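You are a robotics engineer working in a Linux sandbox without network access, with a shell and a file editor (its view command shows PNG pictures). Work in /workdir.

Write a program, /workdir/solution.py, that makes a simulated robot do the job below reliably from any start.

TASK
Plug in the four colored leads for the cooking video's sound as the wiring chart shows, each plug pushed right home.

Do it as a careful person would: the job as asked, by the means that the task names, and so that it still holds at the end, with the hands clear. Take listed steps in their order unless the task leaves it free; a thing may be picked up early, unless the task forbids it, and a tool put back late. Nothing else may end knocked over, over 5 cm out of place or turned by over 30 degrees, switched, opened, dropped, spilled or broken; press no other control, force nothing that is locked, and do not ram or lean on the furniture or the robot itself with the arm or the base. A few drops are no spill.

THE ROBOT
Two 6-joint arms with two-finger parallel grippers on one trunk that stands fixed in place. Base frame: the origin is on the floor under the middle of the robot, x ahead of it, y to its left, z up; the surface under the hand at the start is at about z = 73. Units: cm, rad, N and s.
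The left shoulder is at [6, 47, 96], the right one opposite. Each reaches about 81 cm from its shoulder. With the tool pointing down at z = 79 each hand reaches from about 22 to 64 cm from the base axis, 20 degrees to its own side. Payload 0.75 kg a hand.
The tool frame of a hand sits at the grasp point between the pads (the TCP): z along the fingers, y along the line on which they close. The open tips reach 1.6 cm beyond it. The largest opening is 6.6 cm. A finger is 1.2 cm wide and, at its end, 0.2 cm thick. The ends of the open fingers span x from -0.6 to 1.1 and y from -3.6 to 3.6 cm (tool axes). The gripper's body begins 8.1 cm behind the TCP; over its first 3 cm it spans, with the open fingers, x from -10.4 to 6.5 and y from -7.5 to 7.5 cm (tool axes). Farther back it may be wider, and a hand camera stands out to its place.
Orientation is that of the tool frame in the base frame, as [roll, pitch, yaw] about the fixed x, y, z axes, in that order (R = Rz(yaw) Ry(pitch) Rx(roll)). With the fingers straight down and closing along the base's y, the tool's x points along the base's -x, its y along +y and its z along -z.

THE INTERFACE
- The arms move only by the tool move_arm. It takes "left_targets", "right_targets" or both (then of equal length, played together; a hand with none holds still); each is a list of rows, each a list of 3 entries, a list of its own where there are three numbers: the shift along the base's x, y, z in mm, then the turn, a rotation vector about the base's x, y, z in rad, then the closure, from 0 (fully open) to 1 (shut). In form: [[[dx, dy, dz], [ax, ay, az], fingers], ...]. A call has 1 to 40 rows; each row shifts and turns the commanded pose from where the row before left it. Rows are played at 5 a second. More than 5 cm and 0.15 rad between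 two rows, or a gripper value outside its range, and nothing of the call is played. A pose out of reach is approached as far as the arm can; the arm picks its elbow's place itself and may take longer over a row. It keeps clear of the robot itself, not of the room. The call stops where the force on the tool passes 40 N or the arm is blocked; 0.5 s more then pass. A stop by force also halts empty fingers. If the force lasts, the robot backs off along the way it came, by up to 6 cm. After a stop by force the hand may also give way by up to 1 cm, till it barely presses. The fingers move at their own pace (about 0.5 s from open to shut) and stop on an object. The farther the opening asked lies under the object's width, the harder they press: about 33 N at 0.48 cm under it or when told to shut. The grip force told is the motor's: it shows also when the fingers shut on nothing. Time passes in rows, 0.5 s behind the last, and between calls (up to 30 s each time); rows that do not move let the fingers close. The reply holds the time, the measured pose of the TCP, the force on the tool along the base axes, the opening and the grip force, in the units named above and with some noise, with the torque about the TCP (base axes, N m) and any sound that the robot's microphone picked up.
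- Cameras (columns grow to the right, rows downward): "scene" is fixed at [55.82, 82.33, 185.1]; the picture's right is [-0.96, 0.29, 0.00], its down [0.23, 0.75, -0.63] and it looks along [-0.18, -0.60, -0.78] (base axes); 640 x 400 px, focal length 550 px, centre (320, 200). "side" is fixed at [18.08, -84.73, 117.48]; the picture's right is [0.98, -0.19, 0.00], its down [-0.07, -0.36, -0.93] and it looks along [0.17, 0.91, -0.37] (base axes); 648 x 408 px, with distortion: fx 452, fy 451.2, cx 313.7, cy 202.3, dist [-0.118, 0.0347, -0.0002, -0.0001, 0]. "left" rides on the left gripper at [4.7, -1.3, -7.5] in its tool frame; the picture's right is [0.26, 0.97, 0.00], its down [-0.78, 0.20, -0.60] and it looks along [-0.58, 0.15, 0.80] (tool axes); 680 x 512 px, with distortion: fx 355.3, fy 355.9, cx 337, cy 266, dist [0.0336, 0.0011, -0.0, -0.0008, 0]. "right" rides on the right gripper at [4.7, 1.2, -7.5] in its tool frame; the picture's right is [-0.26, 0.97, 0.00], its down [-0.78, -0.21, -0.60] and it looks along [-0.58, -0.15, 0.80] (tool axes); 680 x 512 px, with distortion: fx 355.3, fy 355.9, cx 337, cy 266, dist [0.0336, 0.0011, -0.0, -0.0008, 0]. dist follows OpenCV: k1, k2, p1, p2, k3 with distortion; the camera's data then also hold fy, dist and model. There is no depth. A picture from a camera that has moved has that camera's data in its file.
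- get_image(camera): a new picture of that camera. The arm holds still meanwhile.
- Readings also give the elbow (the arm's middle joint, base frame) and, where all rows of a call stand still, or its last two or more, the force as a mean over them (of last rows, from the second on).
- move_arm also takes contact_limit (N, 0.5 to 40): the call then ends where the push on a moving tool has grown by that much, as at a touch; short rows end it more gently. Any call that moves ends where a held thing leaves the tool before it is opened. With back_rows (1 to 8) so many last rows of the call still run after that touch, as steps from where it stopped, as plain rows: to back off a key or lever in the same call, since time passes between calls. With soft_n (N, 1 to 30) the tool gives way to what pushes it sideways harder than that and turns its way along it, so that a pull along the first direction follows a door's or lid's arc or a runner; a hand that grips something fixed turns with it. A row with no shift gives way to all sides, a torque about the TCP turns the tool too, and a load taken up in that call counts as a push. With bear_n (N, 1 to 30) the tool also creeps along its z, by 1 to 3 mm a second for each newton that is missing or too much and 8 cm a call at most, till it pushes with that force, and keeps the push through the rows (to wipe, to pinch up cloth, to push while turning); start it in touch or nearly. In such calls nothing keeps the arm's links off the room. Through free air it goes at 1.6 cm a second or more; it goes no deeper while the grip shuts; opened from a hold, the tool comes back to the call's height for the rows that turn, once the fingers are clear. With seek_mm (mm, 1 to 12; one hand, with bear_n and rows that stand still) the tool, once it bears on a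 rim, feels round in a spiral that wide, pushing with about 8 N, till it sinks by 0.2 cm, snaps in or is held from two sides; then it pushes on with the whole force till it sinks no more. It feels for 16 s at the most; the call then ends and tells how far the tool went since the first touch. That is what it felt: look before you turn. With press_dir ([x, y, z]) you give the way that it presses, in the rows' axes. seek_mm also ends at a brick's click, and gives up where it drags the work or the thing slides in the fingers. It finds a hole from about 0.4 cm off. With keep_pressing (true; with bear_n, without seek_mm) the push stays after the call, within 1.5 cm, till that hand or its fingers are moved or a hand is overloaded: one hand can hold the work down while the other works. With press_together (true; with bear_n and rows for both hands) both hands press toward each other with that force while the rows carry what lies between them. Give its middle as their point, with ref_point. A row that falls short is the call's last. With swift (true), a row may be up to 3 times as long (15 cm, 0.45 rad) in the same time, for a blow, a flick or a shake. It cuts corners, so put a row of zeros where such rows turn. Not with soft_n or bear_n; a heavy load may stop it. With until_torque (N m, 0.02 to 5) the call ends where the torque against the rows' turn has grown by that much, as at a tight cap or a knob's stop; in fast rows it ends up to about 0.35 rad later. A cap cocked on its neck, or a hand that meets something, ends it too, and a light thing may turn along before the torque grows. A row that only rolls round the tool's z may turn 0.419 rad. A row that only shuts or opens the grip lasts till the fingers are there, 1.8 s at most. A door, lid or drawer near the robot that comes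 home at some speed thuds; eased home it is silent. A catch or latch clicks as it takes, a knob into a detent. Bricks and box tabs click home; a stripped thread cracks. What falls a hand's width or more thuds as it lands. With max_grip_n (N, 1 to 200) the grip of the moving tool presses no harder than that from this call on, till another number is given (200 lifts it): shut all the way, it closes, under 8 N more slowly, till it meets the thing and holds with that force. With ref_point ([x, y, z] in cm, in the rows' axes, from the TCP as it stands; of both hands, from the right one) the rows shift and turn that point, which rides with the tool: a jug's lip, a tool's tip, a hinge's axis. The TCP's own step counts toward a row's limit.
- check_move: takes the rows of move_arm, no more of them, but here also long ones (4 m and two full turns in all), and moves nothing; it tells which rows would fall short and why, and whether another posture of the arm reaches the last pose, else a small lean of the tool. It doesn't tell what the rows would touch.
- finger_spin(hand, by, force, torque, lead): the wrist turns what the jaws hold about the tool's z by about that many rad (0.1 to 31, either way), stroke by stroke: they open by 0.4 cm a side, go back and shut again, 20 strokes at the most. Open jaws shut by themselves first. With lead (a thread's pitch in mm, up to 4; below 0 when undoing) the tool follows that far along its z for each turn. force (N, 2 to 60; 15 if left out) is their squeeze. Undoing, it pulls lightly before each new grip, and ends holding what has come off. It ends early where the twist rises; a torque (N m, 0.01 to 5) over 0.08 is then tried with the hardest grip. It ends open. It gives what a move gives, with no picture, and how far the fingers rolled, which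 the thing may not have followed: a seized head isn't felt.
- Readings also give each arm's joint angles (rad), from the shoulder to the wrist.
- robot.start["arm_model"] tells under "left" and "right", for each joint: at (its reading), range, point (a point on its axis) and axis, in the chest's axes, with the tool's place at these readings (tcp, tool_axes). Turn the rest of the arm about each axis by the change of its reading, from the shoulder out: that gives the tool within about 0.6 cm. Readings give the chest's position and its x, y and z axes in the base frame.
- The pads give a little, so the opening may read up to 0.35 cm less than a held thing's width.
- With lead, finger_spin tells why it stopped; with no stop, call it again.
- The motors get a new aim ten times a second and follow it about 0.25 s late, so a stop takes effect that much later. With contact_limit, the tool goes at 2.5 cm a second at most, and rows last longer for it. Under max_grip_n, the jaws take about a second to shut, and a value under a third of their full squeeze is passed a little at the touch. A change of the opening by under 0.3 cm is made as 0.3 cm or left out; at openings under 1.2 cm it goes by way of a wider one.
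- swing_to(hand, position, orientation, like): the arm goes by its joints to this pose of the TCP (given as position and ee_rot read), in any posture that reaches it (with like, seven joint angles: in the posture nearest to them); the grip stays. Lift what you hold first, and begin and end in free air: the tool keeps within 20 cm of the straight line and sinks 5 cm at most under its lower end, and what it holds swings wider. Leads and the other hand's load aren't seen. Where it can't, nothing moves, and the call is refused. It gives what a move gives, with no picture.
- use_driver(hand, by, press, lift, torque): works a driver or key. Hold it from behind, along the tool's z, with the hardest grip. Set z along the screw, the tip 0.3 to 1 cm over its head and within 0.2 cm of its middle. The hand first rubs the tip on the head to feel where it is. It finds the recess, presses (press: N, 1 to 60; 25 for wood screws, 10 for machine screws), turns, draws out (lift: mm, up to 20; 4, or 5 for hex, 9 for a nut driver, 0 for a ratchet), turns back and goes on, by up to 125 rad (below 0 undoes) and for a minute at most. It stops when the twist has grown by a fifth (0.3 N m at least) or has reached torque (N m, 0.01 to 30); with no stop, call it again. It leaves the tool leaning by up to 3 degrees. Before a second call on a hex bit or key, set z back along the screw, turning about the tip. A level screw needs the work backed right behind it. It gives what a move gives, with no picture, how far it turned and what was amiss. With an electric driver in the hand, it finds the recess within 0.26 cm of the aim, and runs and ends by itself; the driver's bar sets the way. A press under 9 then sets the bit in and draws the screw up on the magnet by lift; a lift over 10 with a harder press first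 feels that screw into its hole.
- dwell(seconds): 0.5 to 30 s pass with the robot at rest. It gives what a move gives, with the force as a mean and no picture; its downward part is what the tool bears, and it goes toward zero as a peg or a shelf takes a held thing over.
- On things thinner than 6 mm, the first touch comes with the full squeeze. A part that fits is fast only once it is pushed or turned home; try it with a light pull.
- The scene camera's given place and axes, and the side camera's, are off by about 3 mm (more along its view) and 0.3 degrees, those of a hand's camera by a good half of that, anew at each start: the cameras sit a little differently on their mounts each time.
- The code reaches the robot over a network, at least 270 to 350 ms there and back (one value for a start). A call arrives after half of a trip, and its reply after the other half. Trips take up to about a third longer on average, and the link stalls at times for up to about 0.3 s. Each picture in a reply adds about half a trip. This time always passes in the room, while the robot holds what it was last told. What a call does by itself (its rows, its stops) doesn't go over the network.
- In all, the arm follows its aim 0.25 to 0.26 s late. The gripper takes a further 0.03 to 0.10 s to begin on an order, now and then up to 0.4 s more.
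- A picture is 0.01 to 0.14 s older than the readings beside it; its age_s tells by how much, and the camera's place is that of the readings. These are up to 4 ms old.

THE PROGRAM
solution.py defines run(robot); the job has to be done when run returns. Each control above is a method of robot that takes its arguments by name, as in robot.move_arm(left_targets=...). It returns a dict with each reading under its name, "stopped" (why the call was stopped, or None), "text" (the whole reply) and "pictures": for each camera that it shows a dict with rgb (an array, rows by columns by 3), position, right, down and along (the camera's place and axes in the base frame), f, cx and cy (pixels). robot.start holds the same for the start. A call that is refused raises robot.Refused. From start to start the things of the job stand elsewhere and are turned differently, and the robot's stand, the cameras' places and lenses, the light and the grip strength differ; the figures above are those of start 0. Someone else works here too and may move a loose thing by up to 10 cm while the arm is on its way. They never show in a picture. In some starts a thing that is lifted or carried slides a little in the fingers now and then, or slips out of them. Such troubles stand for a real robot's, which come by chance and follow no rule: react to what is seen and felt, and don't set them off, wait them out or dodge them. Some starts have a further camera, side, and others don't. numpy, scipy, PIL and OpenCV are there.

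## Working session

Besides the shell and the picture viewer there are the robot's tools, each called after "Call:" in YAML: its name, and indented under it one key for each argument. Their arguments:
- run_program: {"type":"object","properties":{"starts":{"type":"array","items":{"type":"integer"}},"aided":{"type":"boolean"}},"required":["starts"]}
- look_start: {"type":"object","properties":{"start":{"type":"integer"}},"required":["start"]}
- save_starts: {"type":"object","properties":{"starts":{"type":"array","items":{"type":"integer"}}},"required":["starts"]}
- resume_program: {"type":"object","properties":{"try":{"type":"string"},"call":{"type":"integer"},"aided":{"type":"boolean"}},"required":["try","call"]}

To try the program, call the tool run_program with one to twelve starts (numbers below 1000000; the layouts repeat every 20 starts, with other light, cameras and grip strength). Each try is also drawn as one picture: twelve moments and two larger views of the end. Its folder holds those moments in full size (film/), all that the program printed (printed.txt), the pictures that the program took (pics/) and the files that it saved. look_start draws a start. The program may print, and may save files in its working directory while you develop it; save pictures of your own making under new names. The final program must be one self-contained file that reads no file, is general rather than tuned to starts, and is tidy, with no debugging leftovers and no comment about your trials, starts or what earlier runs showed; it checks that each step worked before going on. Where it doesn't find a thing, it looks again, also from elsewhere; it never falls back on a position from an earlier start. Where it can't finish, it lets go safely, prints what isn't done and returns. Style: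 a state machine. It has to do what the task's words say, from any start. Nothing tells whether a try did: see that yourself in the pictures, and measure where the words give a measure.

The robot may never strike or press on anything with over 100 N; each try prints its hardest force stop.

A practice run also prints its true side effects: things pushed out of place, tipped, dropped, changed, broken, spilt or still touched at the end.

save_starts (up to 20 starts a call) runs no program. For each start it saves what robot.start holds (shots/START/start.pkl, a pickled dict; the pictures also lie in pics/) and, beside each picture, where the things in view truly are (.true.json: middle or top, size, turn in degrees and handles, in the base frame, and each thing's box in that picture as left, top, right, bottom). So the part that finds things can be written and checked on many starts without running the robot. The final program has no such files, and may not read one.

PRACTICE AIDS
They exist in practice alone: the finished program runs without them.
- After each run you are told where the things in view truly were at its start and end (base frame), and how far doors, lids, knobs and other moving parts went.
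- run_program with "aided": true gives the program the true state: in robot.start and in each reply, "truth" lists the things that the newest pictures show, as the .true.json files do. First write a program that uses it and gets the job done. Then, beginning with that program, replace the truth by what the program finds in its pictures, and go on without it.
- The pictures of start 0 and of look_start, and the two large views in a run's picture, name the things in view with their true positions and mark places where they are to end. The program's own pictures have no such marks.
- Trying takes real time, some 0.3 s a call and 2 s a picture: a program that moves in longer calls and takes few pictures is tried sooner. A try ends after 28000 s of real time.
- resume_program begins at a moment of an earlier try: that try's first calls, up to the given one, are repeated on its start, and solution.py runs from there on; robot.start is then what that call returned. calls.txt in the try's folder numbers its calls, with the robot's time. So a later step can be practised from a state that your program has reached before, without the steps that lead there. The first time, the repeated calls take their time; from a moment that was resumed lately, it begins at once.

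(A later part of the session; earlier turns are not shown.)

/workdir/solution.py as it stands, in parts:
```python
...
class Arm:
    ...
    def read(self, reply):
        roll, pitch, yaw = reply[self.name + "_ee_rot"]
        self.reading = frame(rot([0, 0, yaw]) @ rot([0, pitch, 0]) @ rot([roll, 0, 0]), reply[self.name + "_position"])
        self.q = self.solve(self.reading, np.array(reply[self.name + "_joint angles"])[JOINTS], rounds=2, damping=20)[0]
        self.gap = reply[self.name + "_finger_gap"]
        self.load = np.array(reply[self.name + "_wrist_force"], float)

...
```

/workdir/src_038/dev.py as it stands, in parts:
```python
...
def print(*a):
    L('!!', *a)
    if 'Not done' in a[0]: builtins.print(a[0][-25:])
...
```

```bash
cd /workdir && sed -n 781,1100p solution.py
```

```text
def at_socket(plug, socket, depth, roll=0.0):
    """The plug's pose in line with the socket, its tip so deep in it."""
    return frame(rot([np.radians(roll), 0, 0]), [depth - plug.tip[0], SOCKETS[socket][0], SOCKET_Z])


def fingertip_drop(R):
    """How far the fingers reach below the tool's origin in this attitude."""
    return -np.min(np.r_[finger(1, 1.5), finger(-1, 1.5)] @ R[2])


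def grasp_pose(lying, tilt, along=-0.2, aside=0.0):
    """The tool's pose with its fingertips just over the bench on either side of the plug's body."""
    R = attitude(tilt, heading(lying))
    place = apply(lying, [along, aside, 0]) - R @ [0.1, 0, 1.1]
    return frame(R, [place[0], place[1], fingertip_drop(R) + 0.08 + max(0, lying[2, 3] - 0.95)])


def raised(pose, height, back=0.0):
    """The tool's pose farther up and back, along the plane between the fingers."""
    shift, across = np.array([-back, 0, height]), pose[:3, 1]
    return shifted(pose, shift - (shift @ across) * across)


def hover_pose(lying, tilt):
    return shifted(grasp_pose(lying, tilt, along=-0.7 - 0.06 * tilt), [0, 0, 4.5])


def usual_grip(plug, tilt):
    """The plug's pose in the tool frame when it is taken from the bench with this tilt."""
    lying = lying_at(plug, 0, 0, 0)
    return inverse(grasp_pose(lying, tilt)) @ lying


def ways_in(view, plug, lying):
    """Where, behind and beside the grip, the fingers can come down with no lead under or between them, the best first."""
    leads, side = plug.leads_around(view, lying), plug.width / 2 + 0.7

    def crowding(xs, ys, zs):
        return np.mean(sample(leads, view.project(apply(lying, lattice(xs, ys, zs, step=0.25)))))

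    low, high = (0.3 - plug.width / 2, plug.width / 2), (plug.width / 2, 2.5)
    costs = {(back, aside): 0.004 * (back + abs(aside)) + crowding((-1.0 - back, 0.5 - back), (aside - side, aside + side), high)
             + 0.3 * sum(crowding((-1.0 - back, 0.5 - back), (y, y), low) for y in (side - 0.3, 0.3 - side))
             for back in range(4) for aside in (0, 1.5, -1.5, 3, -3)}
    return sorted(costs, key=costs.get), crowding((-2.0, plug.tip[0] + 0.3), (-side - 0.5, side + 0.5), (0.4, 0.9)) > 0.02


def cover(socket, start, other, y):
    """How likely the socket's lead, with its plug brought from y = start, comes to lie over the other socket's plug at y."""
    end = SOCKETS[socket][0]
    low, high = sorted([end, end + 0.6 * (start - end)])
    reach = 4.0 if COLOURS[socket] == COLOURS[other] else 6.5
    return float(np.clip((reach - max(low - y, y - high)) / 3, 0, 1))


def harm(socket, ys):
    """How many of the plugs that lie at these ys would be covered once this socket has its plug."""
    if socket not in ys:
        return 0.0
    return sum(cover(socket, ys[socket], other, y) for other, y in ys.items() if y != ys[socket])


def pick_strain(arm, lying, tilt, boxes):
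    return arm.strain([hover_pose(lying, tilt), grasp_pose(lying, tilt)], boxes)


def best_roll(arm, plug, socket, grip, boxes):
    """Strain and roll about the plug's axis of the easiest way to push it in with this grip."""
    ways = []
    for roll in (0, 12, -12, 24, -24, 36, -36):
        poses = [at_socket(plug, socket, depth, roll) @ inverse(grip) for depth in (-2.5, plug.pin)]
        ways.append((arm.strain(poses, boxes) + 0.4 * (roll / 30) ** 2, roll))
        if ways[-1][0] < 0.05 + 0.4 * (roll / 30) ** 2:
            break
    return min(ways)


def insert_strains(arms, plug, socket, boxes):
    """For each arm and tilt with which the plug can be pushed into the socket, the strain of it."""
    strains = {}
    for arm in arms:
        for tilt in TILTS:
            strain = best_roll(arm, plug, socket, usual_grip(plug, tilt), boxes)[0]
            if strain < np.inf:
                strains[arm, tilt] = strain + 0.3 * ((tilt - 29) / 15) ** 2
    return strains


def best_pick(lying, strains, boxes):
    """Strain, arm and tilt of the easiest way to take the plug straight from where it lies to its socket."""
    best = (np.inf, None, None)
    for (arm, tilt), strain in sorted(strains.items(), key=lambda item: item[1]):
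        if strain < best[0]:
            best = min(best, (strain + pick_strain(arm, lying, tilt, boxes), arm, tilt), key=lambda way: way[0])
    return best


class Job:
    """The state machine: each state is a method that does one step, checks it and gives the next state."""

    def __init__(self, robot):
        self.calibration = Calibration()
        self.arms = [Arm(robot, name, self.calibration) for name in ("left", "right")]
        self.loose = {colour: [] for colour in WIRING}  # sightings of plugs on the bench: pose, whether it is sure
        self.seats = {}  # for each socket with a plug in it: the arm, tilt and roll that put it there
        self.awkward = set()  # the sockets whose plug could not be taken as it lay
        self.shifted = set()  # the sockets whose plug has been laid somewhere else
        self.latched = set()  # the sockets whose plug was heard to snap in
        self.home = set()  # the sockets whose plug was seen to be right home
        self.setbacks, self.regrips = dict.fromkeys(COLOURS, 0), dict.fromkeys(COLOURS, 0)
        self.surveys = self.entries = 0
        self.arm = self.socket = self.plug = self.lying = self.tilt = self.grip = self.roll = self.place = None
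        self.view = self.short = self.strains = self.spot = None
        self.holding = self.inspected = self.covered = self.by_sleeve = False

    def run(self):
        state = self.survey
        while state:
            try:
                state = state()
            except Setback as setback:
                print(f"{self.socket or 'Survey'}: {setback}")
                state = self.recover
        for socket, colour in COLOURS.items():
            if socket not in self.home:
                print(f"Not done: the {colour} lead is not home in the {socket}.")

    # Shared steps

    @property
    def boxes(self):
        """What the hand has to keep clear of: the fixtures and the other seated plugs."""
        rows = [SOCKETS[socket][0] for socket in self.seats if socket != self.socket]
        return np.concatenate([FIXTURES, np.reshape([[(-4, y - 0.75, 4), (0, y + 0.75, 5.4)] for y in rows], (-1, 2, 3))])

    @property
    def tip(self):
        """Where the held plug's tip is, from the mouth of its socket."""
        return apply(self.arm.pose @ self.grip, self.plug.tip) - [0, SOCKETS[self.socket][0], SOCKET_Z]

    def in_line(self, depth):
        """The tool's pose that has the held plug's tip so deep in its socket."""
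        return at_socket(self.plug, self.socket, depth, self.roll) @ inverse(self.grip)

    def park(self, arm):
        place = self.calibration.x[:3] + [28, 36 * arm.side, 100]
        if np.linalg.norm(arm.pose[:3, 3] - place) > 6:
            arm.travel(frame(attitude(5), place), 14, self.boxes)

    def take_turn(self, arm):
        self.park(self.arms[arm is self.arms[0]])
        self.arm = arm

    def nearer_arms(self, y):
        return sorted(self.arms, key=lambda arm: abs(arm.shoulder[1] + self.calibration.x[1] - y))

    def look(self):
        """A picture from where the hand is; it updates where the loose plugs lie."""
        view = self.arm.look()
        for colour, plug in PLUGS.items():
            found = [(pose, sure) for pose, sure in plug.on_bench(view) if not self.shows_seated(view, colour, pose)]
            view.plugs[colour] = list(found)
            for pose, sure in self.loose[colour]:
                here = [known for other, known in found if np.linalg.norm(other[:3, 3] - pose[:3, 3]) < 3.5]
                missing = view.shows(apply(pose, corners((-3, 3), (-2, 2), (0,)))).all() and view.depth(pose[:3, 3]) < 40
                if (sure and not any(here)) if here else not missing:
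                    found = [(other, known) for other, known in found if np.linalg.norm(other[:3, 3] - pose[:3, 3]) >= 3.5]
                    found.append((pose, sure))
            self.loose[colour] = sorted(found, key=lambda sighting: not sighting[1])[:4]
        return view

    def forget(self, pose):
        self.loose[self.plug.colour] = [sighting for sighting in self.loose[self.plug.colour] if sighting[0] is not pose]

    def shows_seated(self, view, colour, pose):
        """Whether what seems to lie at this pose is a plug in its socket, seen against the bench."""
        homes = [[x, SOCKETS[socket][0], SOCKET_Z] for socket in WIRING[colour] if socket in self.seats for x in (-1.5, -3)]
        return any(np.linalg.norm(view.on_level(view.project([home]), pose[2, 3]) - pose[:3, 3]) < 2 for home in homes)

    def look_from(self, arm, place, tilts):
        """Look with the first of these tilts that the arm can take there; None if there is none."""
        for tilt in tilts:
            pose = frame(attitude(tilt), place)
            if arm.strain([pose], self.boxes) < 1.2:
                self.take_turn(arm)
                arm.closure = 0.0
                arm.travel(pose, 11, self.boxes)
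                return self.look()
        return None

    def search(self, colour):
        """Look over the bench, at likely places first, while a loose plug of this colour is missing."""
        free = [SOCKETS[socket][0] for socket in WIRING[colour] if socket not in self.seats]
        row = sorted(range(32, -57, -14), key=lambda y: abs(y - np.mean(free)))
        for x, y in [pose[:2, 3] for pose, sure in self.loose[colour] if not sure] + [(x, y) for y in row for x in (-9, -21)]:
            if sum(sure for _, sure in self.loose[colour]) >= len(free):
                break
            for arm in self.nearer_arms(y):
                if self.look_from(arm, [min(x - 2, -11), y, 19], (4, -6, 14)):
                    break

    def plug_for(self, socket):
        """Where the loose plug lies that is to go into this socket; None if there is none."""
        colour = COLOURS[socket]
        free = [other for other in WIRING[colour] if other not in self.seats]
        poses = sorted([pose for pose, _ in self.loose[colour][:len(free)]], key=lambda pose: -pose[1, 3])
        return poses[min(free.index(socket), len(poses) - 1)] if poses and socket in free else None

    def loose_ys(self):
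        return {socket: self.plug_for(socket)[1, 3] for socket in COLOURS if self.plug_for(socket) is not None}

    def clutter(self, socket, start, y):
        """How many loose plugs and hanging leads the socket's plug would meet if it were shifted from y = start to y."""
        low, high = min(start, y - 4), max(start, y + 4)
        return (sum(low < other_y < high for other, other_y in self.loose_ys().items() if other != socket)
                + sum(cover(other, SOCKETS[other][0], socket, y) for other in self.seats))

    def making_room(self, ys):
        """The best shift of a loose plug that lets another go to its socket: harm that is left, its socket, its new y."""
        ways = [(np.inf, None, None)]
        for socket, start in ys.items():
            hindered = [other for other in ys if other != socket and cover(other, ys[other], socket, start)]
            if hindered and socket not in self.shifted and self.setbacks[socket] < 4:
                for y in start + np.r_[-12:-2, 3:13]:
                    left = min(harm(other, {**ys, socket: y}) for other in hindered)
                    ways.append((left + self.clutter(socket, start, y) + 0.015 * abs(y - start), socket, y))
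        return min(ways, key=lambda way: way[0])

    def places(self):
        """Where the plug could be laid to be taken up again, each place with its cost, the best first."""
        start, ways = self.lying[1, 3], []
        ys = [self.spot] if self.spot is not None else np.r_[start + np.array([-9, -6, 6, 9]), np.linspace(start, SOCKETS[self.socket][0], 4)]
        for x, y, yaw in corners((-9, -13), ys, (0, 25, -25)):
            place = lying_at(self.plug, x, y, yaw)
            way = np.linalg.norm(place[:3, 3] - self.lying[:3, 3])
            cost = self.clutter(self.socket, start, y) + 0.03 * way + (self.socket in self.awkward and abs(y - start) < 5)
            ways.append((cost + best_pick(place, self.strains, self.boxes)[0], place))
        return sorted(ways, key=lambda way: way[0])

    def measure_grip(self, view, trusted=0.7):
        """Find the held plug in the view, and keep its pose in the tool frame if enough of it fits: gives that share."""
        pose, share = self.plug.near(view, view.tool @ self.grip, Plug.HELD)
        if share > trusted:
            self.grip = inverse(view.tool) @ pose
        return share

    def check_grip(self):
        self.view = self.arm.look()
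        if self.measure_grip(self.view) < 0.45:
            raise Setback("the plug is not seen between the fingers")

    def pin_is_in(self):
        self.check_grip()
        return self.tip[0] > 0.3 and np.linalg.norm(self.tip[1:]) < 0.55

    def short_of_home(self, view, socket):
        """How far the plug stands short of home in the socket (cm); None if it is not seen there."""
        plug = PLUGS[COLOURS[socket]]
        home = at_socket(plug, socket, plug.pin, self.seats[socket][2])
        for expected in (home, shifted(home, [-0.5 * plug.pin, 0, 0])):
            pose, share = plug.near(view, expected, Plug.SEATED)
            off = home[:3, 3] - pose[:3, 3]
            if share > 0.5 and np.abs(off[1:]).max() < 0.5:
                return off[0]
        return None

    def lift(self):
        """Raise the plug off the bench, drawing it out from under a lead that lies across it."""
        arm, back = self.arm, -self.lying[:3, 0] * [1, 1, 0]
        pulls = [shifted(arm.pose, back * way + [0, 0, 0.3]) for way in np.linspace(0, self.plug.pin + 3.5, 5)]
        pulls = pulls[:1] + [pose for pose in pulls[1:] if self.covered and arm.strain([pose], self.boxes, arm.q) < np.inf]
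        arm.move(*pulls, shifted(pulls[-1], [0, 0, 1.7]), step=1.0)

    def lay_down(self):
        pose = self.arm.pose
        self.arm.move(shifted(pose, [0, 0, fingertip_drop(pose[:3, :3]) + 0.3 - pose[2, 3]]), step=1.2)
        self.let_go()
        self.look()

    def let_go(self):
        arm = self.arm
        arm.open_to(self.plug.width + 1.1)
        self.holding = False
        arm.move(raised(arm.pose, 2, 0.5), raised(arm.pose, 5, 3), step=1.5)
        arm.open_to(WIDEST)

    # States

    def survey(self):
        """Find the sockets, and learn each arm's errors from views of them."""
        self.surveys += 1
        shift = (self.surveys - 1) * np.array([-1.0, 6.0 * (-1) ** self.surveys, 1.0])
        for arm, views in zip(self.arms, SURVEY):
            seen = 0
            for place, tilts in views:
                if seen or place[2] > 20:
                    view = self.look_from(arm, place + shift * (not seen), tilts)
                    seen += view is not None and len(view.sockets) > 1
            if seen < 3:
                self.calibration.__init__()
                raise Setback("the sockets were not found")
        for colour in WIRING:
            self.search(colour)
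        return self.choose

    def choose(self):
        """Take the socket next whose lead covers no loose plug, or make room for it; put off one that gives trouble."""
        waiting = [socket for socket in COLOURS if socket not in self.home and self.setbacks[socket] < 20]
        if not waiting:
            return self.inspect
        ys = {socket: y for socket, y in self.loose_ys().items() if socket in waiting}
        self.socket = min(waiting, key=lambda socket: (self.setbacks[socket] // 4, harm(socket, ys)))
        left, socket, self.spot = self.making_room(ys)
        if left + 0.3 < harm(self.socket, ys):
            self.socket = socket
        else:
            self.spot = None
        self.plug = PLUGS[COLOURS[self.socket]]
        return self.revisit if self.socket in self.seats else self.find
```

```bash
cd /workdir && sed -n 1101,1400p solution.py
```

```text
    def find(self):
        self.search(self.plug.colour)
        self.lying = self.plug_for(self.socket)
        if self.lying is None:
            raise Setback(f"no loose {self.plug.colour} plug is in sight")
        return self.plan

    def plan(self):
        """Choose the arm and its tilt, and a place to lay the plug first if it lies awkwardly or in the way."""
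        self.strains, self.place = insert_strains(self.arms, self.plug, self.socket, self.boxes), None
        strain, arm, self.tilt = best_pick(self.lying, self.strains, self.boxes)
        strain += 9 * (self.socket in self.awkward or self.spot is not None)
        if strain > 2:
            moves = {(arm, tilt): pick_strain(arm, self.lying, tilt, self.boxes) for arm in self.arms for tilt in (8, 15, 0, 22, 29, -10)}
            for onward, place in self.places():
                first, mover, tilt = best_pick(place, moves, self.boxes)
                if first < np.inf and onward + 1 < strain:
                    arm, self.tilt, self.place = mover, tilt, place
                    break
        if arm is None:
            self.forget(self.lying)
            raise Setback("the plug lies out of reach")
        self.take_turn(arm)
        return self.approach

    def approach(self):
        """Hover over the plug and see where exactly it lies now."""
        arm = self.arm
        arm.closure = 0.25
        for height in (9, 0, 0, 0):
            arm.travel(hover_pose(self.lying, self.tilt), height, self.boxes)
            self.forget(self.lying)
            self.view = self.look()
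            sightings = [(np.linalg.norm(pose[:3, 3] - self.lying[:3, 3]), pose) for pose, _ in self.view.plugs[self.plug.colour]]
            moved, pose = min(sightings, key=lambda sighting: sighting[0], default=(np.inf, self.lying))
            turned = abs(difference(pose, self.lying)[5])
            if moved > 3.5 or turned > 0.7 or pick_strain(arm, pose, self.tilt, self.boxes) == np.inf:
                raise Setback("the plug does not lie as it did")
            self.lying = pose
            if moved < 1.0 and turned < 0.15:
                return self.descend
        raise Setback("the plug does not lie still")

    def descend(self):
        """Bring the fingers round the plug's body, or its sleeve where that has failed, keeping other leads outside."""
        arm, plug = self.arm, self.plug
        self.by_sleeve = self.socket in self.awkward and self.place is not None
        self.awkward ^= {self.socket}
        self.inspected = False
        along, width = (-2.7, 0.8) if self.by_sleeve else (-0.2, plug.width)

        def goal(back, aside, height):
            return shifted(grasp_pose(self.lying, self.tilt, along - back, aside - arm.centre), [0, 0, height])

        ways, self.covered = ways_in(self.view, plug, self.lying)
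        ways = [way for way in ways if not (self.by_sleeve and way[0])]
        back, aside = next((way for way in ways if arm.strain([goal(*way, 2)], self.boxes, arm.q) < np.inf), (0, 0))
        over = plug.width + 0.35
        arm.closure = 1 - (width + (0.6 if self.covered else 1.4)) / WIDEST
        steps = [(aside, 4.0), (aside, 2.8), (aside, over), (aside / 3, over)] if aside else [(0, 2.6)]
        for aside, height in steps + [(0, over), (0, 0.9), (0, 0.3)]:
            arm.move(goal(back, aside, height), step=1.2)
        if arm.pose[2, 3] > goal(back, 0, 0.95)[2, 3]:
            raise Setback("the fingers came down on something")
        arm.closure = 1 - (width + 1.4) / WIDEST
        for way in range(back, -1, -1) if back else [0]:
            arm.move(goal(way, 0, 0.15 * (way > 0)), step=1.2)
        return self.grasp

    def grasp(self):
        """Take the plug and lift it; one that has come up with another lead is to be laid down elsewhere."""
        arm, plug = self.arm, self.plug
        self.grip = inverse(arm.pose) @ self.lying
        arm.open_to(0)
        self.holding = arm.gap > 0.2
        if not self.holding or (not self.by_sleeve and abs(arm.gap - plug.width + 0.1) > 0.2):
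            raise Setback(f"the fingers closed to {arm.gap} cm, not on the plug alone")
        self.grip = frame(attitude(self.tilt).T, self.grip[:3, 3] * [1, 0, 1] + [0, arm.centre, 0])
        self.forget(self.lying)
        self.lift()
        if not self.by_sleeve:
            self.check_grip()
            arm.centre = self.grip[1, 3]
            if self.place is None and self.setbacks[self.socket] < 8 and plug.snagged(self.view, self.view.tool @ self.grip):
                self.spot = None
                self.place = next((place for _, place in self.places() if pick_strain(arm, place, self.tilt, self.boxes) < np.inf), self.lying)
        self.awkward.discard(self.socket)
        return self.carry if self.place is None else self.shift

    def shift(self):
        """Lay the plug where it is out of the way and can be taken in a way that suits its socket."""
        self.arm.travel(shifted(grasp_pose(self.place, self.tilt, -2.7 if self.by_sleeve else -0.2), [0, 0, 1.5]), 4, self.boxes)
        self.lay_down()
        self.setbacks[self.socket] += 1
        self.shifted.add(self.socket)
        return self.choose

    def facing(self, aside=0.0, lower=0.0):
        """The tool's pose from which both the held plug and its socket's ring can be seen."""
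        offset = [0, -(0.65 + 0.18 * self.plug.pin + aside) * self.arm.side, -0.6 - lower]
        return at_socket(self.plug, self.socket, -2.5, self.roll) @ frame(p=offset) @ inverse(self.grip)

    def carry(self):
        strain, self.roll = best_roll(self.arm, self.plug, self.socket, self.grip, self.boxes)
        if strain == np.inf:
            raise Setback("the plug sits askew in the fingers")
        self.arm.travel(self.facing(), 9, self.boxes)
        self.entries = 0
        return self.align

    def align(self):
        """Measure ring and plug in one picture, and bring the tip before the hole."""
        arm, share = self.arm, 0.5
        for aside, lower in ((0.0, 0.0), (-0.4, 0.6), (0.4, 0.3), (-0.7, 1.1)):
            arm.settle(self.facing(aside, lower), 0.2, 2)
            view = arm.look()
            share = max(share, self.measure_grip(view, min(share, 0.7)))
            if share > 0.7 and self.socket in view.sockets:
                break
        if share <= 0.5:
            raise Setback("the plug is not seen between the fingers")
        if arm.strain([self.in_line(self.plug.pin)], self.boxes, arm.q) == np.inf:
            raise Setback("the plug sits askew in the fingers")
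        for _ in range(3):
            for depth in (-2.2, -1.6, -1.1, -0.65, -0.25):
                arm.move(self.in_line(depth), step=1.0)
            if np.linalg.norm(self.tip[1:]) < 0.14:
                break
        return self.enter

    def enter(self):
        """Feel for the hole."""
        self.entries += 1
        self.arm.snapped = False
        self.arm.seek(3 + 2 * self.entries)
        return self.push if self.pin_is_in() else self.back_off

    def back_off(self):
        self.arm.move(shifted(self.arm.pose, [-2 - max(self.tip[0], 0), 0, 0]), step=1.0)
        if self.entries > 3:
            raise Setback("the plug does not go into the socket")
        return self.align

    def push(self):
        """Push in line with the socket, harder whenever the plug stalls, till it has snapped in and goes no farther."""
        arm, force = self.arm, np.array([6 + 2 * self.plug.pin, 0, 0])
        for _ in range(14):
            depth, snapped = self.tip[0], arm.snapped
            force[0] = max(force[0], FIRM * snapped)
            stopped = arm.press(self.in_line(depth), [depth / 2, SOCKETS[self.socket][0], SOCKET_Z], force, 0.2 * force[0])
            gain = self.tip[0] - depth
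            if (snapped and gain < 0.12) or self.tip[0] > self.plug.pin + 0.6 or np.linalg.norm(self.tip[1:]) > 0.7:
                break
            force[0] += -2 if stopped else 3 * (gain < 0.25)
            force[1:] += 0.7 * (arm.load - np.clip(arm.load, -3, 3))[1:]  # a sideways load would jam the pin
        arm.relax()
        return self.release if arm.snapped or self.pin_is_in() else self.back_off

    def release(self):
        if self.arm.snapped:
            self.latched.add(self.socket)
        self.seats[self.socket] = (self.arm, self.tilt, self.roll)
        self.let_go()
        return self.verify

    def revisit(self):
        """Go back to a plug that is in its socket."""
        arm, self.tilt, self.roll = self.seats[self.socket]
        self.grip = usual_grip(self.plug, self.tilt)
        self.take_turn(arm)
        arm.closure = 0.0
        arm.travel(raised(self.in_line(self.plug.pin), 5, 3), 12, self.boxes)
        return self.verify

    def verify(self):
        """See whether the plug is right home."""
        arm, short = self.arm, self.short_of_home(self.look(), self.socket)
        for pose in [shifted(arm.pose, step) for step in ([-2, 1.5, 1], [-3, -1.5, 3])]:
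            if short is None and arm.strain([pose], self.boxes, arm.q) < np.inf:
                arm.move(pose)
                short = self.short_of_home(self.look(), self.socket)
        if short is None or short > 0.3:
            self.latched.discard(self.socket)
        if short is None:
            del self.seats[self.socket]
            raise Setback("the plug is not seen in the socket")
        latched, regrips = self.socket in self.latched, self.regrips[self.socket]
        if (latched or regrips) and short < 0.12 + 0.06 * regrips * latched:
            self.home.add(self.socket)
            return self.choose
        self.setbacks[self.socket] += 1
        self.short = short
        return self.regrip if self.setbacks[self.socket] % 4 else self.choose

    def regrip(self):
        """Take hold again of a plug that stands short of home."""
        arm = self.arm
        self.regrips[self.socket] += 1
        self.inspected = arm.snapped = False
        self.grip = shifted(usual_grip(self.plug, self.tilt), [0, arm.centre, -0.4])
        goal = self.in_line(self.plug.pin - self.short)
        arm.closure = 1 - (self.plug.width + 1.4) / WIDEST
        for height in (3.5, 2.4, 1.2, 0.4, 0.0):
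            arm.move(raised(goal, height), step=1.2)
        self.grip = inverse(arm.pose) @ at_socket(self.plug, self.socket, self.plug.pin - self.short, self.roll)
        arm.open_to(0)
        self.holding = arm.gap > 0.3
        if not self.holding:
            raise Setback("the fingers missed the plug")
        return self.push

    def recover(self):
        """Leave what is held in its socket or on the bench, get clear and look again."""
        arm = self.arm
        if self.socket is None:
            return self.survey if self.surveys < 4 else self.finish
        self.setbacks[self.socket] += 1
        try:
            arm.relax()
            if self.holding and arm.gap > 0.2:
                if self.tip[0] > 0.6 and np.linalg.norm(self.tip[1:]) < 1:
                    return self.release
                if self.tip[0] > -6 and self.tip[2] > -2.2:
                    arm.move(shifted(arm.pose, [-6 - self.tip[0], 0, 0]), step=1.5)
                self.lay_down()
            elif arm.pose[2, 3] < 9:
                self.let_go()
                self.look()
        except Setback:
            arm.open_to(self.plug.width + 1.1)
        self.holding = False
        for arm in self.arms:
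            if arm.stuck:
                arm.unwind()
        return self.choose

    def inspect(self):
        """Once the last plug has been handled, look at every one again."""
        if self.inspected:
            return self.finish
        self.inspected = True
        for socket in self.home:
            self.setbacks[socket] = min(self.setbacks[socket], 2) if socket in self.seats else 0
        self.home.clear()
        return self.choose

    def finish(self):
        for arm in self.arms:
            try:
                self.park(arm)
            except Setback as setback:
                print(f"The {arm.name} hand is not parked: {setback}")
        return None


SURVEY = [
    [((-19, 14, 24), (28, 15)), ((-18, 24, 21), (3,)), ((-18, 4, 21), (3, 12)), ((-16, -6, 13), (25, 35)),
     ((-15, 6, 11), (30, 20)), ((-14, 17, 12), (20, 10))],
    [((-19, -34, 24), (28, 15)), ((-18, -44, 21), (3,)), ((-18, -24, 21), (3, 12)), ((-16, -16, 13), (25, 35)),
     ((-15, -28, 11), (30, 20)), ((-14, -40, 12), (20, 10))],
]


def run(robot):
    Job(robot).run()
```

```bash
cd /workdir && grep -nE "pickle|open\(|imwrite|truth|\bL\(|start[0-9]|TODO" solution.py; python3 - <<'E'
import ast,re
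src=open('solution.py').read()
t=ast.parse(src)
names=set()
for n in ast.walk(t):
    if isinstance(n,(ast.FunctionDef,ast.ClassDef)): names.add(n.name)
    if isinstance(n,ast.Attribute) and isinstance(n.ctx,ast.Store): names.add(n.attr)
for n in t.body:
    if isinstance(n,ast.Assign):
        for x in n.targets:
            if isinstance(x,ast.Name): names.add(x.id)
print([n for n in sorted(names) if len(re.findall(r'\b'+n+r'\b',src))<2])
print(max(len(l) for l in src.splitlines()))
E
cp solution.py final_a.py; md5sum solution.py
```

```text
[]
144
c0f0f91c1dcd8ffc03c374e22f94f714  solution.py
```

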